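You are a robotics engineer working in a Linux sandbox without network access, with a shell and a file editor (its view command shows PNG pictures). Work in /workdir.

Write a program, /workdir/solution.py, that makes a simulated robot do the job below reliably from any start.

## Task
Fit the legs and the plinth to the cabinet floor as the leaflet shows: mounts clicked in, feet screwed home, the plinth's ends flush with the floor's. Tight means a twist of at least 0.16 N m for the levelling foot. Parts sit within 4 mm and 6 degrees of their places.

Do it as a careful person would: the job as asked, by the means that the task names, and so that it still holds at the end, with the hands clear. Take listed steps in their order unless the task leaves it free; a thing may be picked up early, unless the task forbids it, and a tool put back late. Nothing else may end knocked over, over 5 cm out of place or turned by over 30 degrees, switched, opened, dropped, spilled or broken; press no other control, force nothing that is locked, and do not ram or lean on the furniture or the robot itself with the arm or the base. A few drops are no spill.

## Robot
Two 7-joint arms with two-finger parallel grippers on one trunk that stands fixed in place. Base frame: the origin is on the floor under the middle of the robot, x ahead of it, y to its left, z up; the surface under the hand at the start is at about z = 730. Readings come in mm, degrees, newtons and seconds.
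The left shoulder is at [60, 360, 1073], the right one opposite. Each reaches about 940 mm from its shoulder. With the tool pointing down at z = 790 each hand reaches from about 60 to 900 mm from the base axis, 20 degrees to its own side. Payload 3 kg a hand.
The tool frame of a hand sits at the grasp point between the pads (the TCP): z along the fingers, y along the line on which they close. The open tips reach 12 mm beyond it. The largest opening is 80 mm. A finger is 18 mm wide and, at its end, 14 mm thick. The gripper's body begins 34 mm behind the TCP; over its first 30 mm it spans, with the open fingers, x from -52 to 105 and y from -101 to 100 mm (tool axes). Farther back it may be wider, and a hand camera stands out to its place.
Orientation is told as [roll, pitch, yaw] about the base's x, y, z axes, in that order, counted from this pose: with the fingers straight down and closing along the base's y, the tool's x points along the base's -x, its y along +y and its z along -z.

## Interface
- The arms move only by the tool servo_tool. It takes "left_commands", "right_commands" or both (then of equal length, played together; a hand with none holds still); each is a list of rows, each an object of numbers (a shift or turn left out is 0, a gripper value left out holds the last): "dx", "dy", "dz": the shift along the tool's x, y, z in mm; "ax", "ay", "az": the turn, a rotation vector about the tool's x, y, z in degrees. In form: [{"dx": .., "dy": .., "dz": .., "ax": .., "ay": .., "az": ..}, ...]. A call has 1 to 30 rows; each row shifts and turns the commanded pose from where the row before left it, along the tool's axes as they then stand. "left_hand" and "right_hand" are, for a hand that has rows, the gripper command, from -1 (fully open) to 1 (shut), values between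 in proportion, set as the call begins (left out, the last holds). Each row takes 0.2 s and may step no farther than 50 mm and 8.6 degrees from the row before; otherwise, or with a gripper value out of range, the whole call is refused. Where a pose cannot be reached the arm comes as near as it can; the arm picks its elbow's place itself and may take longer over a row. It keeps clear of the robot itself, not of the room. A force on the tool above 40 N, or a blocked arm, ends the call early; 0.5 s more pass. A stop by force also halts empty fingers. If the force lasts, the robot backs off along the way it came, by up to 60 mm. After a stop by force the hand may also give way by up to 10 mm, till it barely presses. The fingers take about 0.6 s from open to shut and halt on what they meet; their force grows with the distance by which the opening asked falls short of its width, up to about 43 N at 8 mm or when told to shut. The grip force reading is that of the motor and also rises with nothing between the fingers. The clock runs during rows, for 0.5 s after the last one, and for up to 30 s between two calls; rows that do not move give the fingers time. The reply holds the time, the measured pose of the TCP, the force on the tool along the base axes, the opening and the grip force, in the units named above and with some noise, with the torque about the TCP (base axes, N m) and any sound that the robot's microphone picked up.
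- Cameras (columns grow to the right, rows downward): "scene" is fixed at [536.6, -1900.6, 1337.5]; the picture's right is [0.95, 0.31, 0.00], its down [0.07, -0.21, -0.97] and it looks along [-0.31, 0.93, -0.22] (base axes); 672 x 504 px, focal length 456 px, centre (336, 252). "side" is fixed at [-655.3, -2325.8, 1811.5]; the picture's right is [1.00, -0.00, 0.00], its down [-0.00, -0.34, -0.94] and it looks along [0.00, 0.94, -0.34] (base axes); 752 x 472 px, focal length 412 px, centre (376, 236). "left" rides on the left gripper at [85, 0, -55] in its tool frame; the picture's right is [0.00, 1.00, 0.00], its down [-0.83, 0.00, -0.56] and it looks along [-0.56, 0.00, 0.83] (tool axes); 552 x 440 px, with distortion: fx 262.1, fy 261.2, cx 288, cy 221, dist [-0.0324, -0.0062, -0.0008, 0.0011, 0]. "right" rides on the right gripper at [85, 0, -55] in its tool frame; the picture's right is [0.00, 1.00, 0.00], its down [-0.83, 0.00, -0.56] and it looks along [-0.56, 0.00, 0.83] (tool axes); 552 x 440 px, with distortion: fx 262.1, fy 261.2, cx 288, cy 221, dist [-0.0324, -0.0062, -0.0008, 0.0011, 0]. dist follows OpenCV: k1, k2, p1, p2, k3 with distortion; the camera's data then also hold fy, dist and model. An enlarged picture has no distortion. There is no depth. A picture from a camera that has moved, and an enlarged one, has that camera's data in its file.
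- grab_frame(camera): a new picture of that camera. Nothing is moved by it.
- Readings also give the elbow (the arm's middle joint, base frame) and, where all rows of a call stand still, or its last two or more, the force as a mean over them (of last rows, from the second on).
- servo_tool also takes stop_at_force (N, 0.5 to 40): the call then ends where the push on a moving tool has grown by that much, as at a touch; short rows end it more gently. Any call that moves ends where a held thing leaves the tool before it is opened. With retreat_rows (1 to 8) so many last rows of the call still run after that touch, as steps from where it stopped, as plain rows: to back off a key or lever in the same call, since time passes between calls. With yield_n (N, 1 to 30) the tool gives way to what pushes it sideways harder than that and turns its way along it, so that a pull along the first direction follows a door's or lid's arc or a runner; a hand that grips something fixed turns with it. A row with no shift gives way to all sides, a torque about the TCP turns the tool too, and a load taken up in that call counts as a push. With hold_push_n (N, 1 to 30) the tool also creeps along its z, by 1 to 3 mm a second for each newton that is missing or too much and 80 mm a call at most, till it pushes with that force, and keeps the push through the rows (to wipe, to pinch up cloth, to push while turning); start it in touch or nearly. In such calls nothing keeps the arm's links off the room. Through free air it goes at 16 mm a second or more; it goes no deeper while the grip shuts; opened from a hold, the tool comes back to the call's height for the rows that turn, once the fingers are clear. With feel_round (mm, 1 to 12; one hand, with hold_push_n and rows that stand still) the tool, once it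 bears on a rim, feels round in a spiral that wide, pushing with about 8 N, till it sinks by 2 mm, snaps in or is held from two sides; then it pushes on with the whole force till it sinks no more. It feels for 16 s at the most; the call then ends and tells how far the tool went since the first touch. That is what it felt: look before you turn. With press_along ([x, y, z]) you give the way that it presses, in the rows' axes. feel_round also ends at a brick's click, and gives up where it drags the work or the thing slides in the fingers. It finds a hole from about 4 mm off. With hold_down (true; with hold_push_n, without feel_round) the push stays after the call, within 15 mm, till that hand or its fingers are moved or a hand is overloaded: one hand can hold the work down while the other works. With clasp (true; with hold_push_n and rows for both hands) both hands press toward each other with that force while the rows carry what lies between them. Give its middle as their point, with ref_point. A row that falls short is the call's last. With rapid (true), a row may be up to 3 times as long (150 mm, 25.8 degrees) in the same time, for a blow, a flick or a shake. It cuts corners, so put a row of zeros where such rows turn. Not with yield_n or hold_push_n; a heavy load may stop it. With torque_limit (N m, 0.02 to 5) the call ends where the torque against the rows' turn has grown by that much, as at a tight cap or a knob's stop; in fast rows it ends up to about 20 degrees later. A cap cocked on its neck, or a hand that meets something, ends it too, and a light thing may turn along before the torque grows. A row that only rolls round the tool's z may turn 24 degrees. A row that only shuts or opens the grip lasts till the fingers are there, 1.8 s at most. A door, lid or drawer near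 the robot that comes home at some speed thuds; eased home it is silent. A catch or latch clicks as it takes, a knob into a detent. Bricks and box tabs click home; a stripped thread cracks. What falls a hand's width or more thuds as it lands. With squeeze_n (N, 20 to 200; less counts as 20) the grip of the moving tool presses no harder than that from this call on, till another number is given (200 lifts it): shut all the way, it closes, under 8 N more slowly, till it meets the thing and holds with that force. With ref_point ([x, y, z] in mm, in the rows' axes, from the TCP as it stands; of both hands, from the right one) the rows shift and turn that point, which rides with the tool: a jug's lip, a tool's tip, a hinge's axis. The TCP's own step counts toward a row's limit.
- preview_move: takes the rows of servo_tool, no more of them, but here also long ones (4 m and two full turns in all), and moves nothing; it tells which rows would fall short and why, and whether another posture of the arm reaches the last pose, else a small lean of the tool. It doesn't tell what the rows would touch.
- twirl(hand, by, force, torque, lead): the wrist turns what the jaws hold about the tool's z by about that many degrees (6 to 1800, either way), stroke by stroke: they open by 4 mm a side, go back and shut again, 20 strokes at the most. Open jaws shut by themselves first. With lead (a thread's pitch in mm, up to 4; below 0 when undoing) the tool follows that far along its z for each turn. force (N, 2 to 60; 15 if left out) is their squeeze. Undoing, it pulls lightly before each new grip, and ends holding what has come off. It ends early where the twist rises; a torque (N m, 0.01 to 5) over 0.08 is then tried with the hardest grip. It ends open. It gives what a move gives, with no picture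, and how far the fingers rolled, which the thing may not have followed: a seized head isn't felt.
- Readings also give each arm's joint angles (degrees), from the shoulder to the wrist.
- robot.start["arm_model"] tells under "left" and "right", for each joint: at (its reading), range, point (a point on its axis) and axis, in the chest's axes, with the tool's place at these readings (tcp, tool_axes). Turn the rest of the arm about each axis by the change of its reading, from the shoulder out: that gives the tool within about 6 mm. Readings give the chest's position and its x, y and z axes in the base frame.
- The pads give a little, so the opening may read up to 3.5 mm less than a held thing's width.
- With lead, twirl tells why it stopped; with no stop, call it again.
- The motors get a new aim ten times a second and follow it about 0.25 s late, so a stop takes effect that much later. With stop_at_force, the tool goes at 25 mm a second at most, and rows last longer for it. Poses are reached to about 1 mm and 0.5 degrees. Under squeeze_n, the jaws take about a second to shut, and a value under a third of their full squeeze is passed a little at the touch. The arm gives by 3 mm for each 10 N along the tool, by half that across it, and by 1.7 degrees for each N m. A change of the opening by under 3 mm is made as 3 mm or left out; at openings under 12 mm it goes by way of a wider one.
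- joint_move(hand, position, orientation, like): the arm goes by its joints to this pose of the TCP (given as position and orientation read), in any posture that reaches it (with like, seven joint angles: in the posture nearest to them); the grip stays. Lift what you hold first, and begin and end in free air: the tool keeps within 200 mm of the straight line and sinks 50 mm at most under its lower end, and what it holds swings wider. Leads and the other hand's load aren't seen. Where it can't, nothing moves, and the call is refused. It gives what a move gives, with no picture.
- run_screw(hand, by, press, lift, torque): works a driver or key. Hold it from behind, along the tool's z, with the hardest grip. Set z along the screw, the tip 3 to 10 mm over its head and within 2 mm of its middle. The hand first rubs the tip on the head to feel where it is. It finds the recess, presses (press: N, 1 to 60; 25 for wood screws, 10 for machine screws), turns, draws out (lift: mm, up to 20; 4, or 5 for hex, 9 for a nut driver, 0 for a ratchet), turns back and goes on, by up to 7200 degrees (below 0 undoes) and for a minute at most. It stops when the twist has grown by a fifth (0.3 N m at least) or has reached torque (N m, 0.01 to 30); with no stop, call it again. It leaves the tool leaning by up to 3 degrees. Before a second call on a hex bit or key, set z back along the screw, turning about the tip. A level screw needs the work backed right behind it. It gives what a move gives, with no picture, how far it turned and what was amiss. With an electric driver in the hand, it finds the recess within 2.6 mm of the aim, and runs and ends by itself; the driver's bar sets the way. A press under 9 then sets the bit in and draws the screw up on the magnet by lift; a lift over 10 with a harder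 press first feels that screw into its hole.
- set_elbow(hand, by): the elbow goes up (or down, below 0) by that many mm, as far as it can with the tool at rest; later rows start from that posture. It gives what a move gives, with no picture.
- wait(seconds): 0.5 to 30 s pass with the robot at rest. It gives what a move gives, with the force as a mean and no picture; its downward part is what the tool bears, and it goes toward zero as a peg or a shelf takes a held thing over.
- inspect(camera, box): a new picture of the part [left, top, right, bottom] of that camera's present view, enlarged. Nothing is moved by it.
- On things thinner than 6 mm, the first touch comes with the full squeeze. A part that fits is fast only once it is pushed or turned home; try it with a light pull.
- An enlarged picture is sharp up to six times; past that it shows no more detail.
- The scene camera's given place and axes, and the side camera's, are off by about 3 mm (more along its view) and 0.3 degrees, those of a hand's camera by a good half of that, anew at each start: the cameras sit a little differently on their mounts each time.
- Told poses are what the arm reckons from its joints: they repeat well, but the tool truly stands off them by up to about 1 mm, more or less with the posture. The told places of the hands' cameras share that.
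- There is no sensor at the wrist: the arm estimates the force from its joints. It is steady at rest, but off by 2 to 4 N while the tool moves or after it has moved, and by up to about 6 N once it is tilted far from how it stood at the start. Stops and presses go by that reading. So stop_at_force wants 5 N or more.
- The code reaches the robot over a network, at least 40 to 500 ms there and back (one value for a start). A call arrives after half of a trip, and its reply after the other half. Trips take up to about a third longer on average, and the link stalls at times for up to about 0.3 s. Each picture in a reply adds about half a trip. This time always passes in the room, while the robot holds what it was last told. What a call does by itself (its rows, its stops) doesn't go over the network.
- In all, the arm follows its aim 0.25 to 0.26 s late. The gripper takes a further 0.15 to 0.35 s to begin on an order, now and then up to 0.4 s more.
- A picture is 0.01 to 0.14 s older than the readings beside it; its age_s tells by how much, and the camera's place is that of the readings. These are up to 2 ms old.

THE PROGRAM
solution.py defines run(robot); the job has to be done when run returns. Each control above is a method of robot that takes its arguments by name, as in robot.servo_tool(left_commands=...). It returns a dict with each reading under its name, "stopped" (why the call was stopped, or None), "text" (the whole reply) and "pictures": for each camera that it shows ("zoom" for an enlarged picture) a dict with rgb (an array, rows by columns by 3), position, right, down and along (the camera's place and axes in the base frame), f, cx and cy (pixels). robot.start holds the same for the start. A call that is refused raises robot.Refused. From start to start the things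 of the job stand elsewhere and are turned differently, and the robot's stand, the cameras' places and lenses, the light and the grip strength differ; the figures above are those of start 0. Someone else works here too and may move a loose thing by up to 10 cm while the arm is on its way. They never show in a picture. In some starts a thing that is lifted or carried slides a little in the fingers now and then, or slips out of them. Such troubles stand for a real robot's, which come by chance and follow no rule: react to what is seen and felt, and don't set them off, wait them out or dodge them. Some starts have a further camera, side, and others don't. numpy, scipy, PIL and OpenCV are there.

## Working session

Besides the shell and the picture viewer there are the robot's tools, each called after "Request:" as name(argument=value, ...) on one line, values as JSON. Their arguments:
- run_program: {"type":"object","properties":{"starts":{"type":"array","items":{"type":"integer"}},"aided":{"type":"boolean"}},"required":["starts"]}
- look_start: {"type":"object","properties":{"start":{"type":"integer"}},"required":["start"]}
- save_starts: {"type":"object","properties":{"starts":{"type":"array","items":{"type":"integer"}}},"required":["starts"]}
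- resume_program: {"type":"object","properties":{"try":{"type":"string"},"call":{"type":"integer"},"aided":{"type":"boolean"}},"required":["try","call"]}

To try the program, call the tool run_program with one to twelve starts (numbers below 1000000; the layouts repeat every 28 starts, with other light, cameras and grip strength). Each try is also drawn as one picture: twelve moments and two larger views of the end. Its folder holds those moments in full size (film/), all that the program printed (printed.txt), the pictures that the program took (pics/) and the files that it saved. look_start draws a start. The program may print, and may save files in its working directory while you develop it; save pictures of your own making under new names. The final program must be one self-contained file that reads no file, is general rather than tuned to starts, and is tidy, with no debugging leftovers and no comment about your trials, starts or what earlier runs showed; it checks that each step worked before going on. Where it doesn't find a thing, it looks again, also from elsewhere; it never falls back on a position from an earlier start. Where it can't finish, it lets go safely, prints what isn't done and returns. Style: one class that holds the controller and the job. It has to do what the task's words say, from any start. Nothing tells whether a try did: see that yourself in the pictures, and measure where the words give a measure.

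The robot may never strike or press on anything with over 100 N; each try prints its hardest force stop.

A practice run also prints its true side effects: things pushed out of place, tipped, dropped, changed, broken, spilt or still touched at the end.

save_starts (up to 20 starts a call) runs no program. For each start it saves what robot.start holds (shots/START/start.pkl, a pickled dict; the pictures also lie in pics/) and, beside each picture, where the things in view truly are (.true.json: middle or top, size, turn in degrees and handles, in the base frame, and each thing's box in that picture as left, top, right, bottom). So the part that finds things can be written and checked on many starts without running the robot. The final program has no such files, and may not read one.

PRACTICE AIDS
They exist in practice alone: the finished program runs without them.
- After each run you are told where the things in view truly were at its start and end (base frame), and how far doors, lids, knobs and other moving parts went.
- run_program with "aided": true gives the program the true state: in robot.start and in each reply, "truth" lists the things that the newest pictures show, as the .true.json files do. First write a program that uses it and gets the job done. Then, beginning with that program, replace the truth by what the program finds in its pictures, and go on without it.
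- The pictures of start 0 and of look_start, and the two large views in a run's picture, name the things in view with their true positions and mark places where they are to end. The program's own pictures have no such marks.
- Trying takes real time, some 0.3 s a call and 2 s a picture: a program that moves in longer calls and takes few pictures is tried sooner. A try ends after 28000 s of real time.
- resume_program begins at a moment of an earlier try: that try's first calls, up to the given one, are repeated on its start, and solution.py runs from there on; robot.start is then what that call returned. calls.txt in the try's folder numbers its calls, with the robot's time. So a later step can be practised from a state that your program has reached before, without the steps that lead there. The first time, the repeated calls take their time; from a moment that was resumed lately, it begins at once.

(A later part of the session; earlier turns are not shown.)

```bash
cd /workdir; sed -n 400,770p dev/p5_ctrl.py
```

```text
        for seat in {"clip": FRONT, "foot": range(len(SEATS))}.get(thing.kind, ()):
            stack, home = self.fitted[seat], self.homes(thing.kind, seat)[0]
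            on_seat = apart(home[:3, 3], thing.pose[:3, 3]) < 7 and abs(home[2, 3] + 12 - thing.pose[2, 3]) < 18
            right_way = lean(thing.pose) < 12 and (thing.kind == "foot" or angle(home, thing.pose) < 20)
            plan = on_seat and right_way and list(stack)[-1:] == [FITS[thing.kind].on] and self.plan(thing, [], 16)
            if plan:
                thing.grip, thing.hand, thing.width = inverse(plan.tool) @ thing.pose, plan.hand, plan.width
                thing.pose, thing.stack, stack[thing.kind] = home, stack, thing
                thing.fast, thing.seen, thing.tries = thing.kind == "clip", False, 0
                self.loose = [other for other in self.loose if other is not thing]

    def workplace(self, front=380):
        """The cells of the table round the floor; its edge lies a little farther to the front."""
        return zone(middle(self.floor), -front, 385, -560, 560) & ~footprint(corners(self.fixtures[0]), 10)

    def find_fixtures(self, views):
        """Finds the floor, the leaflet, the plinth and the boards that hold parts."""
        layer = edge_layers(views, [])
        floor = find_fixture(layer, views, "floor", zone((0, 0), 350, 900, -450, 450), FLOOR_TOP - 8)
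        leaflet = floor and find_fixture(layer, views, "leaflet", zone(middle(floor), 150, 400, -600, 600), TABLE + 2)
        area = floor and zone(middle(floor), -300, 300, -300, 300) & ~footprint(corners(floor), 20)
        stand = leaflet and find_fixture(layer, views, "stand", area, TABLE)
        if not stand:
            raise RuntimeError("the floor, the leaflet or the plinth wasn't seen")
        area = zone(middle(floor), -380, 385, -560, 560) & ~footprint(corners(floor), 30)
        area &= ~footprint(corners(leaflet), 10)
        boards = [find_fixture(layer, views, kind, area, TABLE) for kind in ("mount board", "leg board")]
        self.floor, self.stand = floor, stand.pose
        self.plinth = Record(kind="plinth", pose=stand.pose, moves=0, in_clips=False, seen=False)
        self.fixtures = [leaflet] + [board for board in boards if board]
        for thing, height in zip([floor, *self.fixtures[1:]], (FLOOR_TOP, TABLE, TABLE)):
            thing.pose[2, 3] = height

    def examine(self, thing):
        """Fits a loose part's pose in an enlarged picture, trying all the ways that it may lie."""
        kind, view, upright = thing.kind, self.look(middle(thing), 115), lean(thing.pose) < 5
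        view.blockers += placed([other for other in self.standing() if other is not thing and other.kind != "leaflet"])
        spins = range(-45, 45, 15) if kind == "leg" else (0,)
        starts = [turned(thing.pose @ pose(turn(Z, spin)), turn(Z, yaw), SHAPES[kind].middle)
                  for spin in spins for yaw in (0, 5, -5, 10, -10)]
        at, score = best_fit([view], kind, starts, [0.5, 0.5, 10, 4, 4, 1.5] if upright else [8, 8, 10, 4, 4, 2])
        dbg_fit(view, "examine", kind, at, score, thing.pose)  #DBG
        if score < SURE[kind]:
            level = corners(thing)[:, 2].min()
            starts = [resting(kind, turn(Z, yaw) @ rotation, middle(thing), level)
                      for rotation, period, step, _ in RESTS[kind] for yaw in np.arange(0, period, step)]
            other = best_fit([view], kind, starts, [6, 6, 12, 7, 7, 1.5], tries=24)
            dbg_fit(view, "examine-all", kind, *other, thing.pose)  #DBG
            if other[1] > score + 0.08:
                (at, score), thing.pegs_known = other, False
        if score < SEEN[kind]:
            self.doubts.append((kind, middle(thing)))
            self.setbacks.append(self.tool())
            self.loose = [other for other in self.loose if other is not thing]
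            raise RuntimeError(f"a {kind} isn't where it was")
        thing.pose = uprighted(kind, at)
        self.settle(thing, view)

    def settle(self, thing, view):
        """Takes the camera's error of depth out of a part's pose: it rests on the table or a board, or in a hole."""
        ground = height_maps(middle(self.floor), placed([self.floor] + self.fixtures[1:]))[0][cells(middle(thing))][0]
        levels = np.array([TABLE] if ground == TABLE else [TABLE + 7 * (lean(thing.pose) < 5), ground])
        misses = levels - corners(thing)[:, 2].min()
        miss, ray = misses[np.abs(misses).argmin()], middle(thing) - view.pose[:3, 3]
        if abs(miss) < 4.5:
            thing.pose = shifted(thing.pose, miss * ray / ray[2])

    def see_held(self, view=None):
        """Fits the held part's pose in the hand; it may have slid or turned."""
        held, tool = self.held, self.tool()
        view = view or self.look(apply(tool @ held.grip, SHAPES[held.kind].middle), 125)
        spins = (0, 15, -15, 30, -30, 45) if held.kind == "leg" else (0,)
        skews = [0 * X] if held.firm else [0 * X, X, -X, Z, -Z]
        starts = [tool @ pose(turn(Y, swing) @ turn(skew, SKEW)) @ held.grip @ pose(turn(Z, spin))
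                  for swing in (0, 4, -4, 9, -9, 16, -16, 25, -25) for spin in spins for skew in skews]
        slack = [*(PLAY[held.kind] if held.firm else (6, 6, 6)), 4, 1.5, 4]
        at, score = best_fit([view], held.kind, starts, slack, tool[:3, :3], 0.88, 12)
        dbg_fit(view, "held", held.kind, at, score, starts[0])  #DBG
        if score < SEEN[held.kind]:
            raise RuntimeError(f"the {held.kind} isn't in the hand as it should be")
        held.grip = inverse(tool) @ at

    def showings(self):
        """Poses, the lowest first, in which the parked hand's camera sees the held mount side on."""
        held, other, room = self.held, OTHER[self.hand], self.room()
        eye, ahead = (PARKED[other] @ CAMERA)[:3, 3], turn(Z, -70 * SIDE[other]) @ X
        for height, away in product((85, 125, 180, 260), (560, 490, 630)):
            spot = np.r_[(eye + away * ahead)[:2], TABLE + height]
            tipped = turn(np.cross(ahead, Z), 4 - heading([away, eye[2] - spot[2]]))
            tools = [pose(tipped @ turn(Z, heading(ahead) + spin), spot) @ inverse(held.grip)
                     for spin in range(0, 360, 90)]
            tools = [tool for tool in tools if self.strain(self.hand, tool) < 4
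                     and self.crowding(room, self.hand, shifted(tool, -6 * Z), held.width + 10, held) == 0]
            if tools:
                yield min(tools, key=lambda tool: self.strain(self.hand, tool) + 0.01 * angle(tool, self.tool()))

    def see_pegs(self):
        """Tells which way the held mount's pegs run, which its own hand's camera can't see."""
        held = self.held
        for tool in islice(self.showings(), 5):
            if not self.go_over(tool):
                continue
            self.check_grip()
            expected = self.tool() @ held.grip
            view = self.look(expected[:3, 3], 100, OTHER[self.hand])
            starts = [expected @ pose(turn(Z, spin)) for spin in (0, 90)]
            at, score = best_fit([view], "mount", starts, [3, 3, 3, 5, 5, 5], enough=0.75)
            at = at if angle(at, expected) < 45 else at @ pose(turn(Z, -90))
            along, across = (edge_score([view], PEGS, at @ pose(turn(Z, spin))) for spin in (0, 90))
            dbg_fit(view, f"pegs {along:.2f} {across:.2f}", "mount", at @ pose(turn(Z, 90 * (across > along))), score, expected)  #DBG
            if abs(along - across) > 0.25 and max(along, across) > 0.45:
                held.grip, held.pegs_known = held.grip @ pose(turn(Z, 90 * (across > along))), True
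                return
        raise RuntimeError("the mount's pegs weren't seen")

    # ------------------------------------------------------------ planning

    def assembly(self):
        return [thing for seat in self.fitted for thing in seat.values()]

    def standing(self):
        things = [self.floor, self.plinth] + self.fixtures + self.loose + self.assembly()
        return [thing for thing in things if thing is not self.held]

    def holders(self):
        return [(JIG, self.floor.pose), (RAILS, self.stand)]

    def room(self, without=(), extra=()):
        things = [thing for thing in self.standing() if not any(thing is other for other in without)]
        return height_maps(middle(self.floor), placed(things + list(extra)) + self.holders())

    def crowding(self, room, hand, tool, gap, held=None):
        points = [arm_points(tool, self.shoulder[hand]) - 2 * Z, apply(tool, finger_points(min(gap, 80)))]
        if held:
            points.append(apply(tool @ held.grip, SHAPES[held.kind].skin))
        return crowding(room, np.vstack(points))

    def strain(self, hand, tool):
        """The cost of a pose for the arm: endless out of reach, and raised where things went wrong before."""
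        reach = wrist_centre(tool, self.shoulder[hand]) - self.shoulder[hand]
        stretch = np.linalg.norm(reach)
        spare = self.wrist_yaw(hand, tool)[1] if 255 < stretch < 716 and np.hypot(*reach[:2]) > 222 else 0
        bend = spare and wrist_bend(tool, reach)
        if spare < 10 or bend > 30:
            return np.inf
        setbacks = sum(apart(tool[:3, 3], other[:3, 3]) < 40 and angle(tool, other) < 25 for other in self.setbacks)
        across_chest = max(300 - tool[0, 3] - SIDE[hand] * tool[1, 3], 0)
        return (max(stretch - 680, 0) / 25 + max(330 - stretch, 0) / 50 + max(90 - spare, 0) / 100 + across_chest / 50
                + max(bend - 12, 0) / 8 + 0.02 * (180 - lean(tool)) + 1.5 * setbacks)

    def placing(self, room, hand, grip, width, targets, like=None):
        """The cost and the best of the target poses for a part that the hand holds with this grip."""
        tools = np.array(targets) @ inverse(grip)
        above = np.flatnonzero(headroom(tools) > 3)
        tools, targets = tools[above], [targets[index] for index in above]
        costs = [self.strain(hand, tool) for tool in tools]
        if like is not None:
            costs = [cost + 0.03 * angle(like, tool) + 0.02 * distance(like, tool) for cost, tool in zip(costs, tools)]
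        best = np.inf, None
        for index in np.argsort(costs):
            if costs[index] >= best[0]:
                break
            cost = costs[index] + self.crowding(room, hand, tools[index], width + 10)
            best = min(best, (cost, targets[index]), key=lambda option: option[0])
        return best

    def holds(self, room, hand, grasp):
        """The poses near a grasp at which the hand has room to come down, with their costs and the opening for that."""
        for x, z in grasp.spots:
            tool = grasp.tool @ pose(position=(-x, 0, -z))
            if self.strain(hand, tool) == np.inf or self.crowding(room, hand, tool, grasp.width + 8) == np.inf:
                continue
            way = [shifted(tool, out * grasp.back) for out in ((0, 20, 40, 60) if grasp.back[2] < 0.998 else (0,))]
            cost, opening = min((extra + max(self.crowding(room, hand, each, opening) for each in way), opening)
                                for opening, extra in ((grasp.width + 14, 0), (grasp.width + 8, 3)))
            yield cost + 0.02 * (x * x + z * z), tool, opening

    def plan(self, thing, targets, most_slant, like=None, room=None):
        """The best way to grip a part so that it can be put in one of the target poses, or None."""
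        room, options = room or self.room([thing]), []
        moves = np.array(targets or [thing.pose]) @ inverse(thing.pose)
        usable = [grasp for grasp in grasps(thing, most_slant) if headroom(moves @ grasp.tool).max() > -6]
        for grasp, hand in product(usable, HANDS):
            strain = self.strain(hand, grasp.tool @ pose(position=-10 * Z))
            if strain == np.inf and most_slant is None:
                strain = 2 + self.strain(hand, shifted(grasp.tool, 14 * unit(self.shoulder[hand] - grasp.tool[:3, 3])))
            change = 0.3 * (hand != self.hand) + (0 if like is None else 0.03 * angle(like, grasp.tool))
            options.append((grasp.cost + strain + change, hand, grasp))
        best, least, since = None, np.inf, 0
        for cost, hand, grasp in sorted(options, key=lambda option: option[0]):
            if cost >= least or since > 30:
                break
            for extra, tool, opening in self.holds(room, hand, grasp):
                if cost + extra < least and grips_cleanly(thing, tool, grasp):
                    if targets:
                        extra += self.placing(room, hand, inverse(tool) @ thing.pose, grasp.width, targets)[0]
                    since += best is not None
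                    if cost + extra < least:
                        least, best = cost + extra, Record(**{**vars(grasp), "cost": cost + extra, "tool": tool},
                                                           thing=thing, hand=hand, opening=opening)
        return best

    def free_spots(self, thing, hands):
        """Places on the open table, in easy reach of these hands, to set a part down."""
        free = ndimage.distance_transform_edt(self.room([thing])[0] <= TABLE) * CELL
        near = {hand: np.hypot(GRID_X[:, None] - at[0], GRID_Y - at[1]) for hand, at in self.shoulder.items()}
        easy = {hand: (away > 350) & (away < 740) for hand, away in near.items()}
        usable = zone(middle(self.floor), -325, 100, -510, 510) & (free > 45)
        usable &= np.any([easy[hand] for hand in hands], 0)
        worth = (np.minimum(free, 85) + 12 * (easy["left"] & easy["right"]) - 0.02 * np.abs(GRID_Y - middle(thing)[1])
                 + 0.25 * np.minimum(GRID_X[:, None] - middle(self.floor)[0] + 325, 120)) * usable
        spots = []
        while len(spots) < 6 and worth.max() > 0:
            row, column = np.unravel_index(worth.argmax(), worth.shape)
            spots.append(np.array([GRID_X[row], GRID_Y[column]]))
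            worth[np.hypot(GRID_X[:, None] - spots[-1][0], GRID_Y - spots[-1][1]) < 70] = 0
        return spots

    def homes(self, kind, seat):
        """The poses in which a part sits right on a seat."""
        fit, stack = FITS[kind], self.fitted[seat]
        if fit.on == "floor":
            base = apply(self.floor.pose, (*SEATS[seat], 0))
        else:
            base = (stack[fit.on].pose if fit.on in stack else self.homes(fit.on, seat)[0])[:3, 3]
        return [pose(self.floor.pose[:3, :3] @ turn(Z, yaw), base + fit.height * Z) for yaw in fit.yaws]

    # ------------------------------------------------------------ handling parts

    def check_grip(self):
        if not max(self.held.width - 10, 4.5) < self.gap() < self.held.width + 4:
            self.setbacks.append(self.tool())
            raise RuntimeError(f"the {self.held.kind} isn't between the fingers")

    def pick(self, plan, targets, most_slant):
        """Looks at a part from close by and takes it up. False if the look leaves no way to take it."""
        thing = plan.thing
        for _ in range(3):
            dbg_plan(plan)  #DBG
            self.travel(plan.hand, shifted(plan.tool, 65 * plan.back), 80)
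            self.examine(thing)
            before, plan = plan, self.plan(thing, targets, most_slant, like=plan.tool)
            if not plan:
                return False
            if plan.hand == before.hand and angle(plan.tool, before.tool) < 25:
                break
        self.take(plan)
        return True

    def grip(self, plan):
        """Comes down round a thing and shuts the fingers on it."""
        thing = plan.thing
        self.travel(plan.hand, shifted(plan.tool, 65 * plan.back), plan.opening)
        above = max(corners(thing)[:, 2].max() - plan.tool[2, 3] + 22, 30)
        self.move(shifted(plan.tool, above * plan.back), step=10)
        if self.lower(plan.tool, step=5) > 1.5:
            if self.lower(plan.tool, step=5) > 5:
                self.setbacks.append(plan.tool)
                raise RuntimeError(f"the fingers met something on the way to a {thing.kind}")
            self.ease()
        self.set_fingers(0)
        self.held, thing.grip = thing, inverse(plan.tool) @ thing.pose
        thing.width, thing.hand, thing.firm = plan.width, plan.hand, plan.firm
        self.check_grip()

    def take(self, plan):
        """Grips a loose thing and lifts it."""
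        self.loose = [other for other in self.loose if other is not plan.thing]
        plan.thing.stack, plan.thing.studied = None, False
        self.grip(plan)
        self.move(shifted(self.aim[self.hand], 40 * (plan.back if plan.thing is self.plinth else Z)), step=10)
        self.check_grip()

    def bring(self, targets, height, aside=0.0):
        """Carries the held part over the best of its target poses, which it returns.

        To clear the camera's view it stays aside by that much, or higher up where there is no room or reach for that.
        """
        held, room = self.held, self.room()
        like = self.tool() if min(apart(self.tool()[:3, 3], target[:3, 3]) for target in targets) < 70 else None
        target = self.placing(room, self.hand, held.grip, held.width, targets, like)[1]
        if target is None:
            raise RuntimeError(f"the hand has no room to put the {held.kind} in place")
        tool = target @ inverse(held.grip)
        stops = [shifted(tool, (height + 1.3 * (aside - away)) * Z - away * unit(tool[:3, 0] * [1, 1, 0]))
                 for away in (aside, aside / 2, 0)]
        free = [stop for stop in stops if self.strain(self.hand, stop) < np.inf
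                and self.crowding(room, self.hand, shifted(stop, -12 * Z), held.width + 10, held) <= MARGINS[4]]
        self.travel(self.hand, (free + stops[-1:])[0])
        self.check_grip()
        return target

    def release(self):
        """Opens the fingers and lifts them off."""
        self.ease()
        self.set_fingers(self.held.width + 10)
        self.held = None
        self.rise(65, step=15)

    def set_down(self, targets):
        """Sets the held part down on the table."""
        held = self.held
        self.bring(targets, 50)
        self.see_held()
        goal = self.bring(targets, 40) @ inverse(held.grip)
        self.move(shifted(goal, 8 * Z), step=10)
        self.lower(shifted(goal, -6 * Z))
        held.pose, held.moves = self.tool() @ held.grip, held.moves + 1
        self.loose.append(held)
        self.release()
        self.examine(held)

    def table_poses(self, thing, hands, rotations):
        return [resting(thing.kind, turn(Z, yaw) @ rotation, spot, TABLE)
                for spot in self.free_spots(thing, hands) for rotation in rotations for yaw in range(0, 360, 30)]

    def fetch(self, thing, hands=HANDS):
        """Sets a part down in the clear, in reach of these hands and as upright as one move allows."""
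        for rotations in straightenings(thing) if self.plan(thing, [], None) else []:
            targets = self.table_poses(thing, hands, rotations)
            plan = targets and self.plan(thing, targets, None)
            if plan:
                if self.pick(plan, targets, None):
                    self.set_down(targets)
                return True
        return False

    def plan_shove(self, thing):
        """The best straight move with shut fingers that takes a part toward the open and into reach, or None."""
        room, whole, workplace = self.room([thing]), self.room(), self.workplace()
        clutter, options = ndimage.uniform_filter(room[0], 55), []
        for bearing in range(0, 360, 30):
            way = turn(Z, bearing) @ X
            length = free_run(room, thing, way)
            end = middle(thing) + length * way
            if length >= 15 and workplace[cells(end + 30 * way)]:
                far = min(apart(end, shoulder) for shoulder in self.shoulder.values())
                returns = sum(apart(end, spot) < apart(middle(thing), spot) < 130 for spot in self.pushed_from)
                outcome = clutter[cells(end)][0] / 3 + max(far - 740, 0) / 5 - length / 20 + 10 * returns
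                options += [(outcome + cost + self.strain(hand, tool), hand, tool, run)
                            for cost, tool, run in shoves(thing, way, length) for hand in HANDS]
        for cost, hand, tool, run in sorted(options, key=lambda option: option[0]):
            if max(cost, self.strain(hand, shifted(tool, run))) < np.inf and all(
                    self.crowding(room if share or run[2] else whole, hand, shifted(tool, share * run), 0) < np.inf
                    for share in np.linspace(0, 1, 9)):
                return Record(hand=hand, tool=tool, end=shifted(tool, run))
        return None

    def shove(self, thing):
        """Pushes a part toward the open. False if there is no way to."""
        plan = self.plan_shove(thing)
        if plan:
            dbg(f"shove {thing.kind} {plan.hand} {ps(plan.tool)} -> {np.round(plan.end[:3, 3])}")  #DBG
            self.setbacks.append(plan.tool)
            self.pushed_from.append(middle(thing))
            self.travel(plan.hand, shifted(plan.tool, 65 * Z), 0)
            if any(self.lower(plan.tool, step=5) < 3 for _ in range(2)):
                self.servo(self.path([plan.end], 3.5), touching=True, stop_at_force=14)
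            self.loose, self.upset = [other for other in self.loose if other is not thing], True
        return bool(plan)

    def make_way(self, things, hands=HANDS):
        """Fetches one of these parts, or else a neighbour that is in the hand's way, or else pushes one free."""
        neighbours = [other for other in self.loose if other.moves < 2
                      and any(0 < apart(middle(other), middle(thing)) < 130 for thing in things)]
        options = [(thing, hands) for thing in things]
        options += [(thing, HANDS) for thing in things * (hands != HANDS) + neighbours]
        if any(self.fetch(*option) for option in sorted(options, key=lambda option: option[0].moves // 3)):
            return
        unstudied = [thing for thing in things if not thing.studied]
        if unstudied and not self.study(unstudied[0]):
```

```bash
cd /workdir; sed -n 770,1121p dev/p5_ctrl.py
```

```text
        if unstudied and not self.study(unstudied[0]):
            raise RuntimeError(f"a {unstudied[0].kind} isn't where it was")
        if not unstudied and not any(self.shove(thing) for thing in things):
            self.doubts += [(thing.kind, middle(thing)) for thing in things]
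            for thing in things:
                thing.studied = False
            raise RuntimeError("no part that is needed can be gripped")

    def recover(self):
        """Gets the hand clear and empty. A part that may have caught in its seat stays there; others are put down."""
        self.hand = self.held.hand if self.held else self.hand
        self.aim[self.hand] = shifted(self.tool(), -max(self.force()[2], 0) / STIFFNESS * Z)
        self.ease()
        held = self.held = self.held if self.gap() > 4 else None
        if held and held.stack is not None:
            held.stack[held.kind] = held
            self.lower(shifted(self.aim[self.hand], -10 * Z), 1)
        elif held:
            self.rise(30, step=10)
            held.pose = self.tool() @ held.grip
            if held is self.plinth:
                held.pose = self.stand
                ends = [self.stand @ pose(turn(Z, yaw)) @ inverse(held.grip) for yaw in (0, 180)]
                ends.sort(key=lambda end: angle(end, self.tool()))
            else:
                yaw = yaw_and_tilt(self.tool())[0]
                ends = [tool_pose([*spot, TABLE + 20], yaw) for spot in self.free_spots(held, [self.hand])]
            for end in ends:
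                if self.go_over(shifted(end, 80 * Z)):
                    self.lower(shifted(end, -6 * Z))
                    break
        if held:
            self.ease()
            self.set_fingers(self.gap() + 12)
        self.held = None
        self.climb(CRUISE)

    # ------------------------------------------------------------ fitting

    def support(self, seat):
        """The thing that takes the held part on this seat."""
        return self.fitted[seat].get(FITS[self.held.kind].on, self.floor)

    def see_support(self, view, seat, above):
        """Fits the pose of what takes the held part, which in this pose partly hides it; None if it isn't seen."""
        under, stack = self.support(seat), self.fitted[seat]
        view.blockers += [(SHAPES[self.held.kind], above)]
        view.blockers += placed(thing for other in self.fitted if other is not stack for thing in other.values())
        view.blockers += [(SHAPES["clip"], shifted(self.homes("clip", seat)[0], -2 * Z))] * ("clip" in stack)
        slack = [0.05, 0.05, 0.3, 3, 3, 3] if under is self.floor else [0.3, 0.3, 0.5, 3, 3, 3]
        at, score = best_fit([view], "seated mount" if under.kind == "mount" else under.kind, [under.pose], slack)
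        dbg_fit(view, "seat", "seated mount" if under.kind == "mount" else under.kind, at, score, under.pose)  #DBG
        return at if score > SURE[under.kind] - 0.08 else None

    def sight(self, seat):
        """Sees the held part and its seat in one picture, so that the camera's errors cancel; returns the home."""
        held, under = self.held, self.support(seat)
        for attempt in range(4):
            home = self.bring(self.homes(held.kind, seat), FITS[held.kind].rim + 35, 30 + 12 * (attempt // 2))
            rim = home[:3, 3] + (21 * Z if under.kind == "mount" else 0)
            part = apply(self.tool() @ held.grip, SHAPES[held.kind].middle * (held.kind != "leg"))
            view, grip = self.look((rim + part) / 2, 125), held.grip
            self.see_held(view)
            at = self.see_support(view, seat, self.tool() @ held.grip)
            if at is not None and distance(grip, held.grip) < 6 and angle(grip, held.grip) < 7:
                return shifted(home, apply(at @ inverse(under.pose), rim) - rim)
        for thing in list(self.fitted[seat].values())[-1:]:
            thing.seen = False
        raise RuntimeError(f"the seat for a {held.kind} wasn't seen")

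    def side_viewpoints(self, target, under, ray):
        """Poses from which the idle hand sees a point from low down, across another line of sight."""
        other, room, options, sight = OTHER[self.hand], self.room(), [], unit(ray * [1, 1, 0])
        blockers = placed(thing for thing in self.standing() if thing is not under and thing is not self.floor)
        blockers.append((box_body(PALM_BOXES), self.tool()))
        points = target + np.c_[np.tile(circle(18, sides=6), (2, 1)), np.repeat([-8, 8], 6)]
        for slope, bearing, away in product((10, 17, 25), range(0, 360, 15), (320, 390)):
            tool, toward = viewpoint(target, away, slope, bearing), turn(Z, bearing) @ X
            aslant, inward = abs(toward @ sight), toward[1] * SIDE[self.hand]
            if aslant < 0.72 and inward > 0.2 and self.strain(other, tool) < np.inf:
                covered = blocked(Record(pose=tool @ CAMERA, blockers=blockers), points).mean()
                cost = 10 * covered + 3 * aslant + slope / 20 + away / 200 - inward
                options.append((self.strain(other, tool) + cost, tool))
        options.sort(key=lambda option: option[0])
        return (tool for _, tool in options if self.crowding(room, other, tool, 80) == 0)

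    def post_idle_hand(self, tool):
        """Takes the idle hand to a pose while the working hand stays where it is. False if there is no way."""
        hand, self.hand = self.hand, OTHER[self.hand]
        try:
            return self.go_over(tool, 80)
        finally:
            self.hand = hand

    def way_home(self, view, seat, rim):
        """The held part's pose in a picture, the way from there to its home and the ray of the look; None if unseen."""
        held, tool = self.held, self.tool()
        starts = [tool @ pose(turn(Y, swing)) @ held.grip for swing in (0, 3, -3)]
        part, score = best_fit([view], held.kind, starts, [0.05, 5, 0.05, 2.5, 2.5, 2.5], tool[:3, :3])
        dbg_fit(view, "line", held.kind, part, score, tool @ held.grip)  #DBG
        at = self.see_support(view, seat, part) if score > SURE[held.kind] - 0.12 else None
        if at is None:
            return None
        home, ray = at @ inverse(self.support(seat).pose) @ self.homes(held.kind, seat)[0], unit(rim - view.pose[:3, 3])
        return Record(part=part, way=(home - part)[:3, 3], ray=ray, across=unit(np.cross(Z, ray)))

    def from_side(self, seat, rim, ray):
        """The way home as the idle hand sees it across another line of sight, or None."""
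        for tool in islice(self.side_viewpoints(rim, self.support(seat), ray), 0, 20, 4):
            seen = self.post_idle_hand(tool) and self.way_home(self.look(rim, 75, OTHER[self.hand]), seat, rim)
            if seen:
                return seen
            self.setbacks.append(tool)
        return None

    def line_up(self, seat):
        """The way from the held part to the rim of its seat, by two looks that cross."""
        held = self.held
        rim = self.homes(held.kind, seat)[0][:3, 3] + (21 * Z if FITS[held.kind].on == "mount" else 0)
        own = self.look(rim, 110)
        self.see_held(own)
        front, side = self.way_home(own, seat, rim), self.from_side(seat, rim, own.pose[:3, 2])
        if not side:
            raise RuntimeError(f"the {held.kind} and its seat weren't seen from the side")
        if not front: dbg("second side")  #DBG
        front = front or self.from_side(seat, rim, side.ray) or Record(way=0 * X, across=np.cross(side.across, Z))
        lines = [front.across, side.across, np.cross(side.ray, side.across)]
        shares = [line @ seen.way for line, seen in zip(lines, (front, side, side))]
        held.grip[:3, :3] = self.tool()[:3, :3].T @ side.part[:3, :3]
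        way = np.linalg.solve(lines, shares) + FITS[held.kind].rim * Z
        dbg(f"way {np.round(way, 2).tolist()} {'' if front.way.any() else 'NO FRONT'} lean {lean(side.part):.1f}")  #DBG
        return way

    def gone_in(self):
        """Whether the held part, on which the hand bears, has sunk into its seat; it may have slid in the fingers."""
        held, fit = self.held, FITS[self.held.kind]
        self.check_grip()
        dbg(f"enter {held.kind} {np.round((self.tool() @ held.grip - held.pose)[:3, 3], 2).tolist()} (rim {fit.rim}) {self.force()}")  #DBG
        for again in (False, True):
            if again:
                self.ease()
                self.see_held()
            if (self.tool() @ held.grip - held.pose)[2, 3] < fit.rim - fit.bite * (1 if again else 2):
                return True
        return False

    def approach(self, seat, aside=0 * X):
        """Takes the held part to just above its seat; its pose then stands for its home."""
        held = self.held
        held.pose = shifted(self.sight(seat), aside)
        on_rim = shifted(held.pose @ inverse(held.grip), FITS[held.kind].rim * Z)
        self.move(shifted(on_rim, 16 * Z), shifted(on_rim, 5 * Z), step=10)

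    def insert(self, seat):
        """Gets the held mount, leg or foot into its seat. A foot that has caught its thread is never pulled off."""
        held, rim = self.held, FITS[self.held.kind].rim
        for attempt in range(8):
            if not attempt or held.kind == "mount":
                self.approach(seat, 0.3 * attempt * turn(Z, 137 * attempt) @ X)
            else:
                way = self.line_up(seat)
                if way[2] > -2:
                    self.lower(shifted(self.aim[self.hand], -10 * Z), 1)
                    return
                held.pose, held.stack = pose(held.pose[:3, :3], (self.tool() @ held.grip)[:3, 3] + way - rim * Z), None
            if attempt < 7:
                goal = held.pose @ inverse(held.grip)
                self.hover(shifted(goal, (rim + 5) * Z), 0.17 if held.kind == "leg" else 0.3)
                held.stack, self.sounds = self.fitted[seat] if held.kind == "foot" else None, ""
                any(self.lower(shifted(goal, -4 * Z), 1) < rim + 1.5 for _ in range(2))
                if self.gone_in():
                    return
                self.rise(5)
        raise RuntimeError(f"the {held.kind} found no way in")

    def lever_off(self, side):
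        """Frees a clip that has caught on its mount's rim, without a pull on the mount: it is rolled over one side."""
        clip, across = self.held, self.floor.pose[:3, 1]
        start = shifted(pose(self.aim[self.hand][:3, :3], self.tool()[:3, 3]), -3 * Z)
        pivot = apply(inverse(start), (start @ clip.grip)[:3, 3] + 15 * side * across)
        rolled = turned(start, turn(np.cross(Z, across), (9 + lean(start @ clip.grip)) * side), pivot)
        for goal in (start, rolled, shifted(rolled, 7 * Z), shifted(start, 9 * Z)):
            self.servo(self.path([goal], 1.5, 1), touching=True)

    def slip_on(self, seat):
        """Gets the held clip onto its mount. It catches wherever it first touches, so it is centred by sight before."""
        clip, fit, centres, misses = self.held, FITS["clip"], [], 0
        for _ in range(30):
            way = self.line_up(seat)
            off, self.sounds = np.abs(way[:2]).max(), ""
            if way[2] > -0.6:
                clip.stack = self.fitted[seat]
                if off < 0.32 + 0.03 * misses or way[2] > fit.bite:
                    self.bear_down(fit.push)
                    self.press(fit.push, 12, 1.5)
                    if self.gone_in():
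                        return
                self.lever_off(np.copysign(1, way @ self.floor.pose[:3, 1]))
                centres, misses = [], misses + 1
                continue
            centres.append((self.tool() @ clip.grip)[:3, 3] + way - fit.rim * Z)
            clip.pose, clip.stack = pose(clip.pose[:3, :3], np.mean(centres, 0)), None
            on_rim = shifted(clip.pose @ inverse(clip.grip), fit.rim * Z)
            if way[2] < -2.2 or off > 0.13 + 0.02 * len(centres) or angle(on_rim, self.tool()) > 1:
                self.hover(shifted(on_rim, 1.4 * Z), 0.2)
            else:
                self.servo(self.path([shifted(self.aim[self.hand], (way[2] - 1.5) * Z)], 0.3), touching=True)
            clip.stack = self.fitted[seat]
        raise RuntimeError("the clip found no way onto its mount")

    def centre_on_foot(self):
        """Lets go of the foot on its leg and stands the tool on its axis, as it is seen from two opposite sides."""
        foot, seen = self.held, []
        disc = apply(self.tool() @ foot.grip, 8 * Z)
        self.set_fingers(66)
        for yaw in self.wrist_midway(self.hand, disc) + np.array([-90, 90]):
            self.move(tool_pose(disc, yaw), step=5)
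            view, start = self.look(disc, 100), pose(position=disc - 8 * Z)
            at, score = best_fit([view], "foot", [start], [0.05, 0.05, 0.01, 3, 3, 3])
            dbg_fit(view, "centre", "foot", at, score, start)  #DBG
            if score < SEEN["foot"]:
                raise RuntimeError("a foot doesn't stand on its leg")
            seen.append(at[:2, 3])
        self.hover(tool_pose([*np.mean(seen, 0), disc[2]], yaw), 0.3)

    def screw_home(self):
        """Screws in the foot that stands between the fingers; True if it has come tight."""
        self.centre_on_foot()
        for _ in range(5):
            stopped = self.command("twirl", hand=self.hand, by=720, force=10, torque=FOOT_TWIST, lead=FOOT_PITCH)
            self.aim[self.hand] = self.tool()
            if stopped:
                return "torque" in stopped
        return False

    def drive(self, seat):
        """Pushes or screws the held part home, and with it the mount under it, and lets go."""
        held, stack = self.held, self.fitted[seat]
        held.stack, stack[held.kind] = stack, held
        mount = stack["mount"]
        push = FITS[held.kind if mount.fast else "mount"].push
        if self.force()[2] < 10:
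            self.bear_down(push)
        self.press(push, 10)
        if not mount.fast and "snap" not in self.sounds:
            self.press(push, 2, 3)
        dbg(f"pressed {np.round((self.tool() @ held.grip - held.pose)[:3, 3], 2)} {self.force()} {self.sounds}")  #DBG
        mount.fast = mount.fast or "snap" in self.sounds or held is not mount or held.tries > 0
        if not held.fast and held.kind == "foot":
            self.ease()
            held.fast = self.screw_home()
            dbg(f"screwed {np.round((self.tool() @ held.grip - held.pose)[:3, 3], 2)}")  #DBG
        held.tries += 1
        self.release()

    def secure(self, seat):
        """Looks whether the newest part on a seat sits right. One that is high or not fast is driven home again."""
        stack = self.fitted[seat]
        thing = list(stack.values())[-1]
        kind, tool = thing.kind, thing.pose @ inverse(thing.grip)
        if kind == "foot":
            near = thing.hand == self.hand and apart(tool[:3, 3], self.tool()[:3, 3]) < 10
            tool = tool_pose(apply(thing.pose, 8 * Z), yaw_and_tilt(self.tool() if near else tool)[0])
        for height, slack in ((65, [1, 1, 2, 1, 1, 7]), (95, [4, 4, 4, 3, 3, 7])):
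            self.travel(thing.hand, shifted(tool, height * Z), 80 if height > 65 else thing.width + 10)
            view = self.look(middle(thing), 115)
            view.blockers += placed(other for other in [self.floor] + self.assembly() if other is not thing)
            at, score = best_fit([view], kind, [shifted(thing.pose, dz * Z) for dz in (0, 7, 14, 21)], slack)
            dbg_fit(view, "fitted", kind, at, score, thing.pose)  #DBG
            if score > SURE[kind] - 0.1:
                break
        if score < SEEN[kind] or (kind == "mount" and apart(at[:3, 3], thing.pose[:3, 3]) > 5):
            del stack[kind]
            for other in list(stack.values())[-1:]:
                other.seen = False
            raise RuntimeError(f"a {kind} isn't in its seat")
        high = max(at[2, 3] - thing.pose[2, 3], 0)
        thing.seen = high < min(1.5 + thing.tries, 5)
        may_have_caught = kind == "clip" or kind == "foot" and thing.tries < 3
        if high > FITS[kind].rim - 1 and not may_have_caught and stack.get(FITS[kind].on, thing).fast:
            thing.pose = at
            self.loose.append(stack.pop(kind))
        elif not (thing.seen and all(part.fast for part in stack.values())):
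            thing.fast, thing.seen, self.sounds = thing.fast and (thing.seen or kind in ("clip", "leg")), False, ""
            home, thing.pose = thing.pose, shifted(thing.pose, high * Z)
            try:
                self.grip(Record(thing=thing, hand=thing.hand, tool=shifted(tool, high * Z), back=Z, width=thing.width,
                                 opening=thing.width + 14, firm=True))
            finally:
                thing.pose = home
            if kind == "clip" and high > FITS[kind].rim - FITS[kind].bite:
                del stack[kind]
                self.slip_on(seat)
            self.drive(seat)

    def fit_part(self, kind):
        """One try to fit the next part of a kind, or to bring one to where it can be taken."""
        seats = [seat for seat in (FRONT if kind == "clip" else range(len(SEATS))) if kind not in self.fitted[seat]]
        homes, slant = self.homes(kind, seats[0]), FITS[kind].slant
        things = [thing for thing in self.loose if thing.kind == kind]
        if not things:
            raise RuntimeError(f"no {kind} was seen")
        fallen = [thing for thing in self.loose if (np.abs(middle(thing) - middle(self.floor)) < [105, 165, 150]).all()]
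        if any(thing.kind != kind for thing in fallen):
            return self.make_way(fallen)
        things = fallen or things

        def targets(thing):
            return homes + [home @ pose(turn(Z, 90)) for home in homes if kind == "mount" and not thing.pegs_known]

        plans = [plan for plan in (self.plan(thing, targets(thing), slant) for thing in things) if plan]
        if not plans:
            place = homes[0][:3, 3]
            crowd = [other for other in self.loose if other.kind != kind and apart(middle(other), place) < 160]
            if crowd and any(self.plan(each, targets(each), slant, room=self.room(crowd + [each])) for each in things):
                dbg(f"crowd {[(t.kind, np.round(middle(t)).tolist()) for t in crowd]}")  #DBG
                crowd.sort(key=lambda other: apart(middle(other), place) - 5 * middle(other)[2])
                return self.make_way(crowd)
            hands = tuple(hand for hand in HANDS if apart(self.shoulder[hand], place) < 785)
            return self.make_way(things, hands or HANDS)
        plan = min(plans, key=lambda plan: plan.cost)
        thing = plan.thing
        if not self.pick(plan, targets(thing), slant):
            return
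        if kind == "mount" and not thing.pegs_known:
            self.see_pegs()
        room = self.room()
        costs = {seat: self.placing(room, self.hand, thing.grip, thing.width, self.homes(kind, seat))[0]
                 for seat in seats}
        seat = min(seats, key=lambda seat: costs[seat] + (seat in FRONT))
        if costs[seat] == np.inf:
            return self.set_down(self.table_poses(thing, [self.hand], [np.eye(3)]))
        thing.fast, thing.seen, thing.tries = kind in ("clip", "leg"), False, 0
        if kind == "clip":
            self.approach(seat)
            self.slip_on(seat)
        else:
            self.insert(seat)
        self.drive(seat)

    def bring_near(self):
        """Fetches one leg or foot that would be out of reach once the legs stand in the way. False if there is none."""
        later = [Record(kind=kind, pose=self.homes(kind, seat)[0])
                 for kind in ("leg", "foot") for seat in range(len(SEATS))]
        room = self.room(self.loose, later)
        plans = [(thing, self.plan(thing, [], FITS[thing.kind].slant, room=room))
                 for thing in self.loose if thing.moves < 2]
        awkward = [thing for thing, plan in plans if not plan or plan.cost > 3]
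        dbg(f"awkward {[(t.kind, np.round(middle(t)).tolist(), p and round(p.cost, 1)) for t, p in plans if not p or p.cost > 2]}")  #DBG
        awkward.sort(key=lambda thing: (thing.kind != "leg", middle(thing)[0]))
        return any(self.fetch(thing) for thing in awkward)
```

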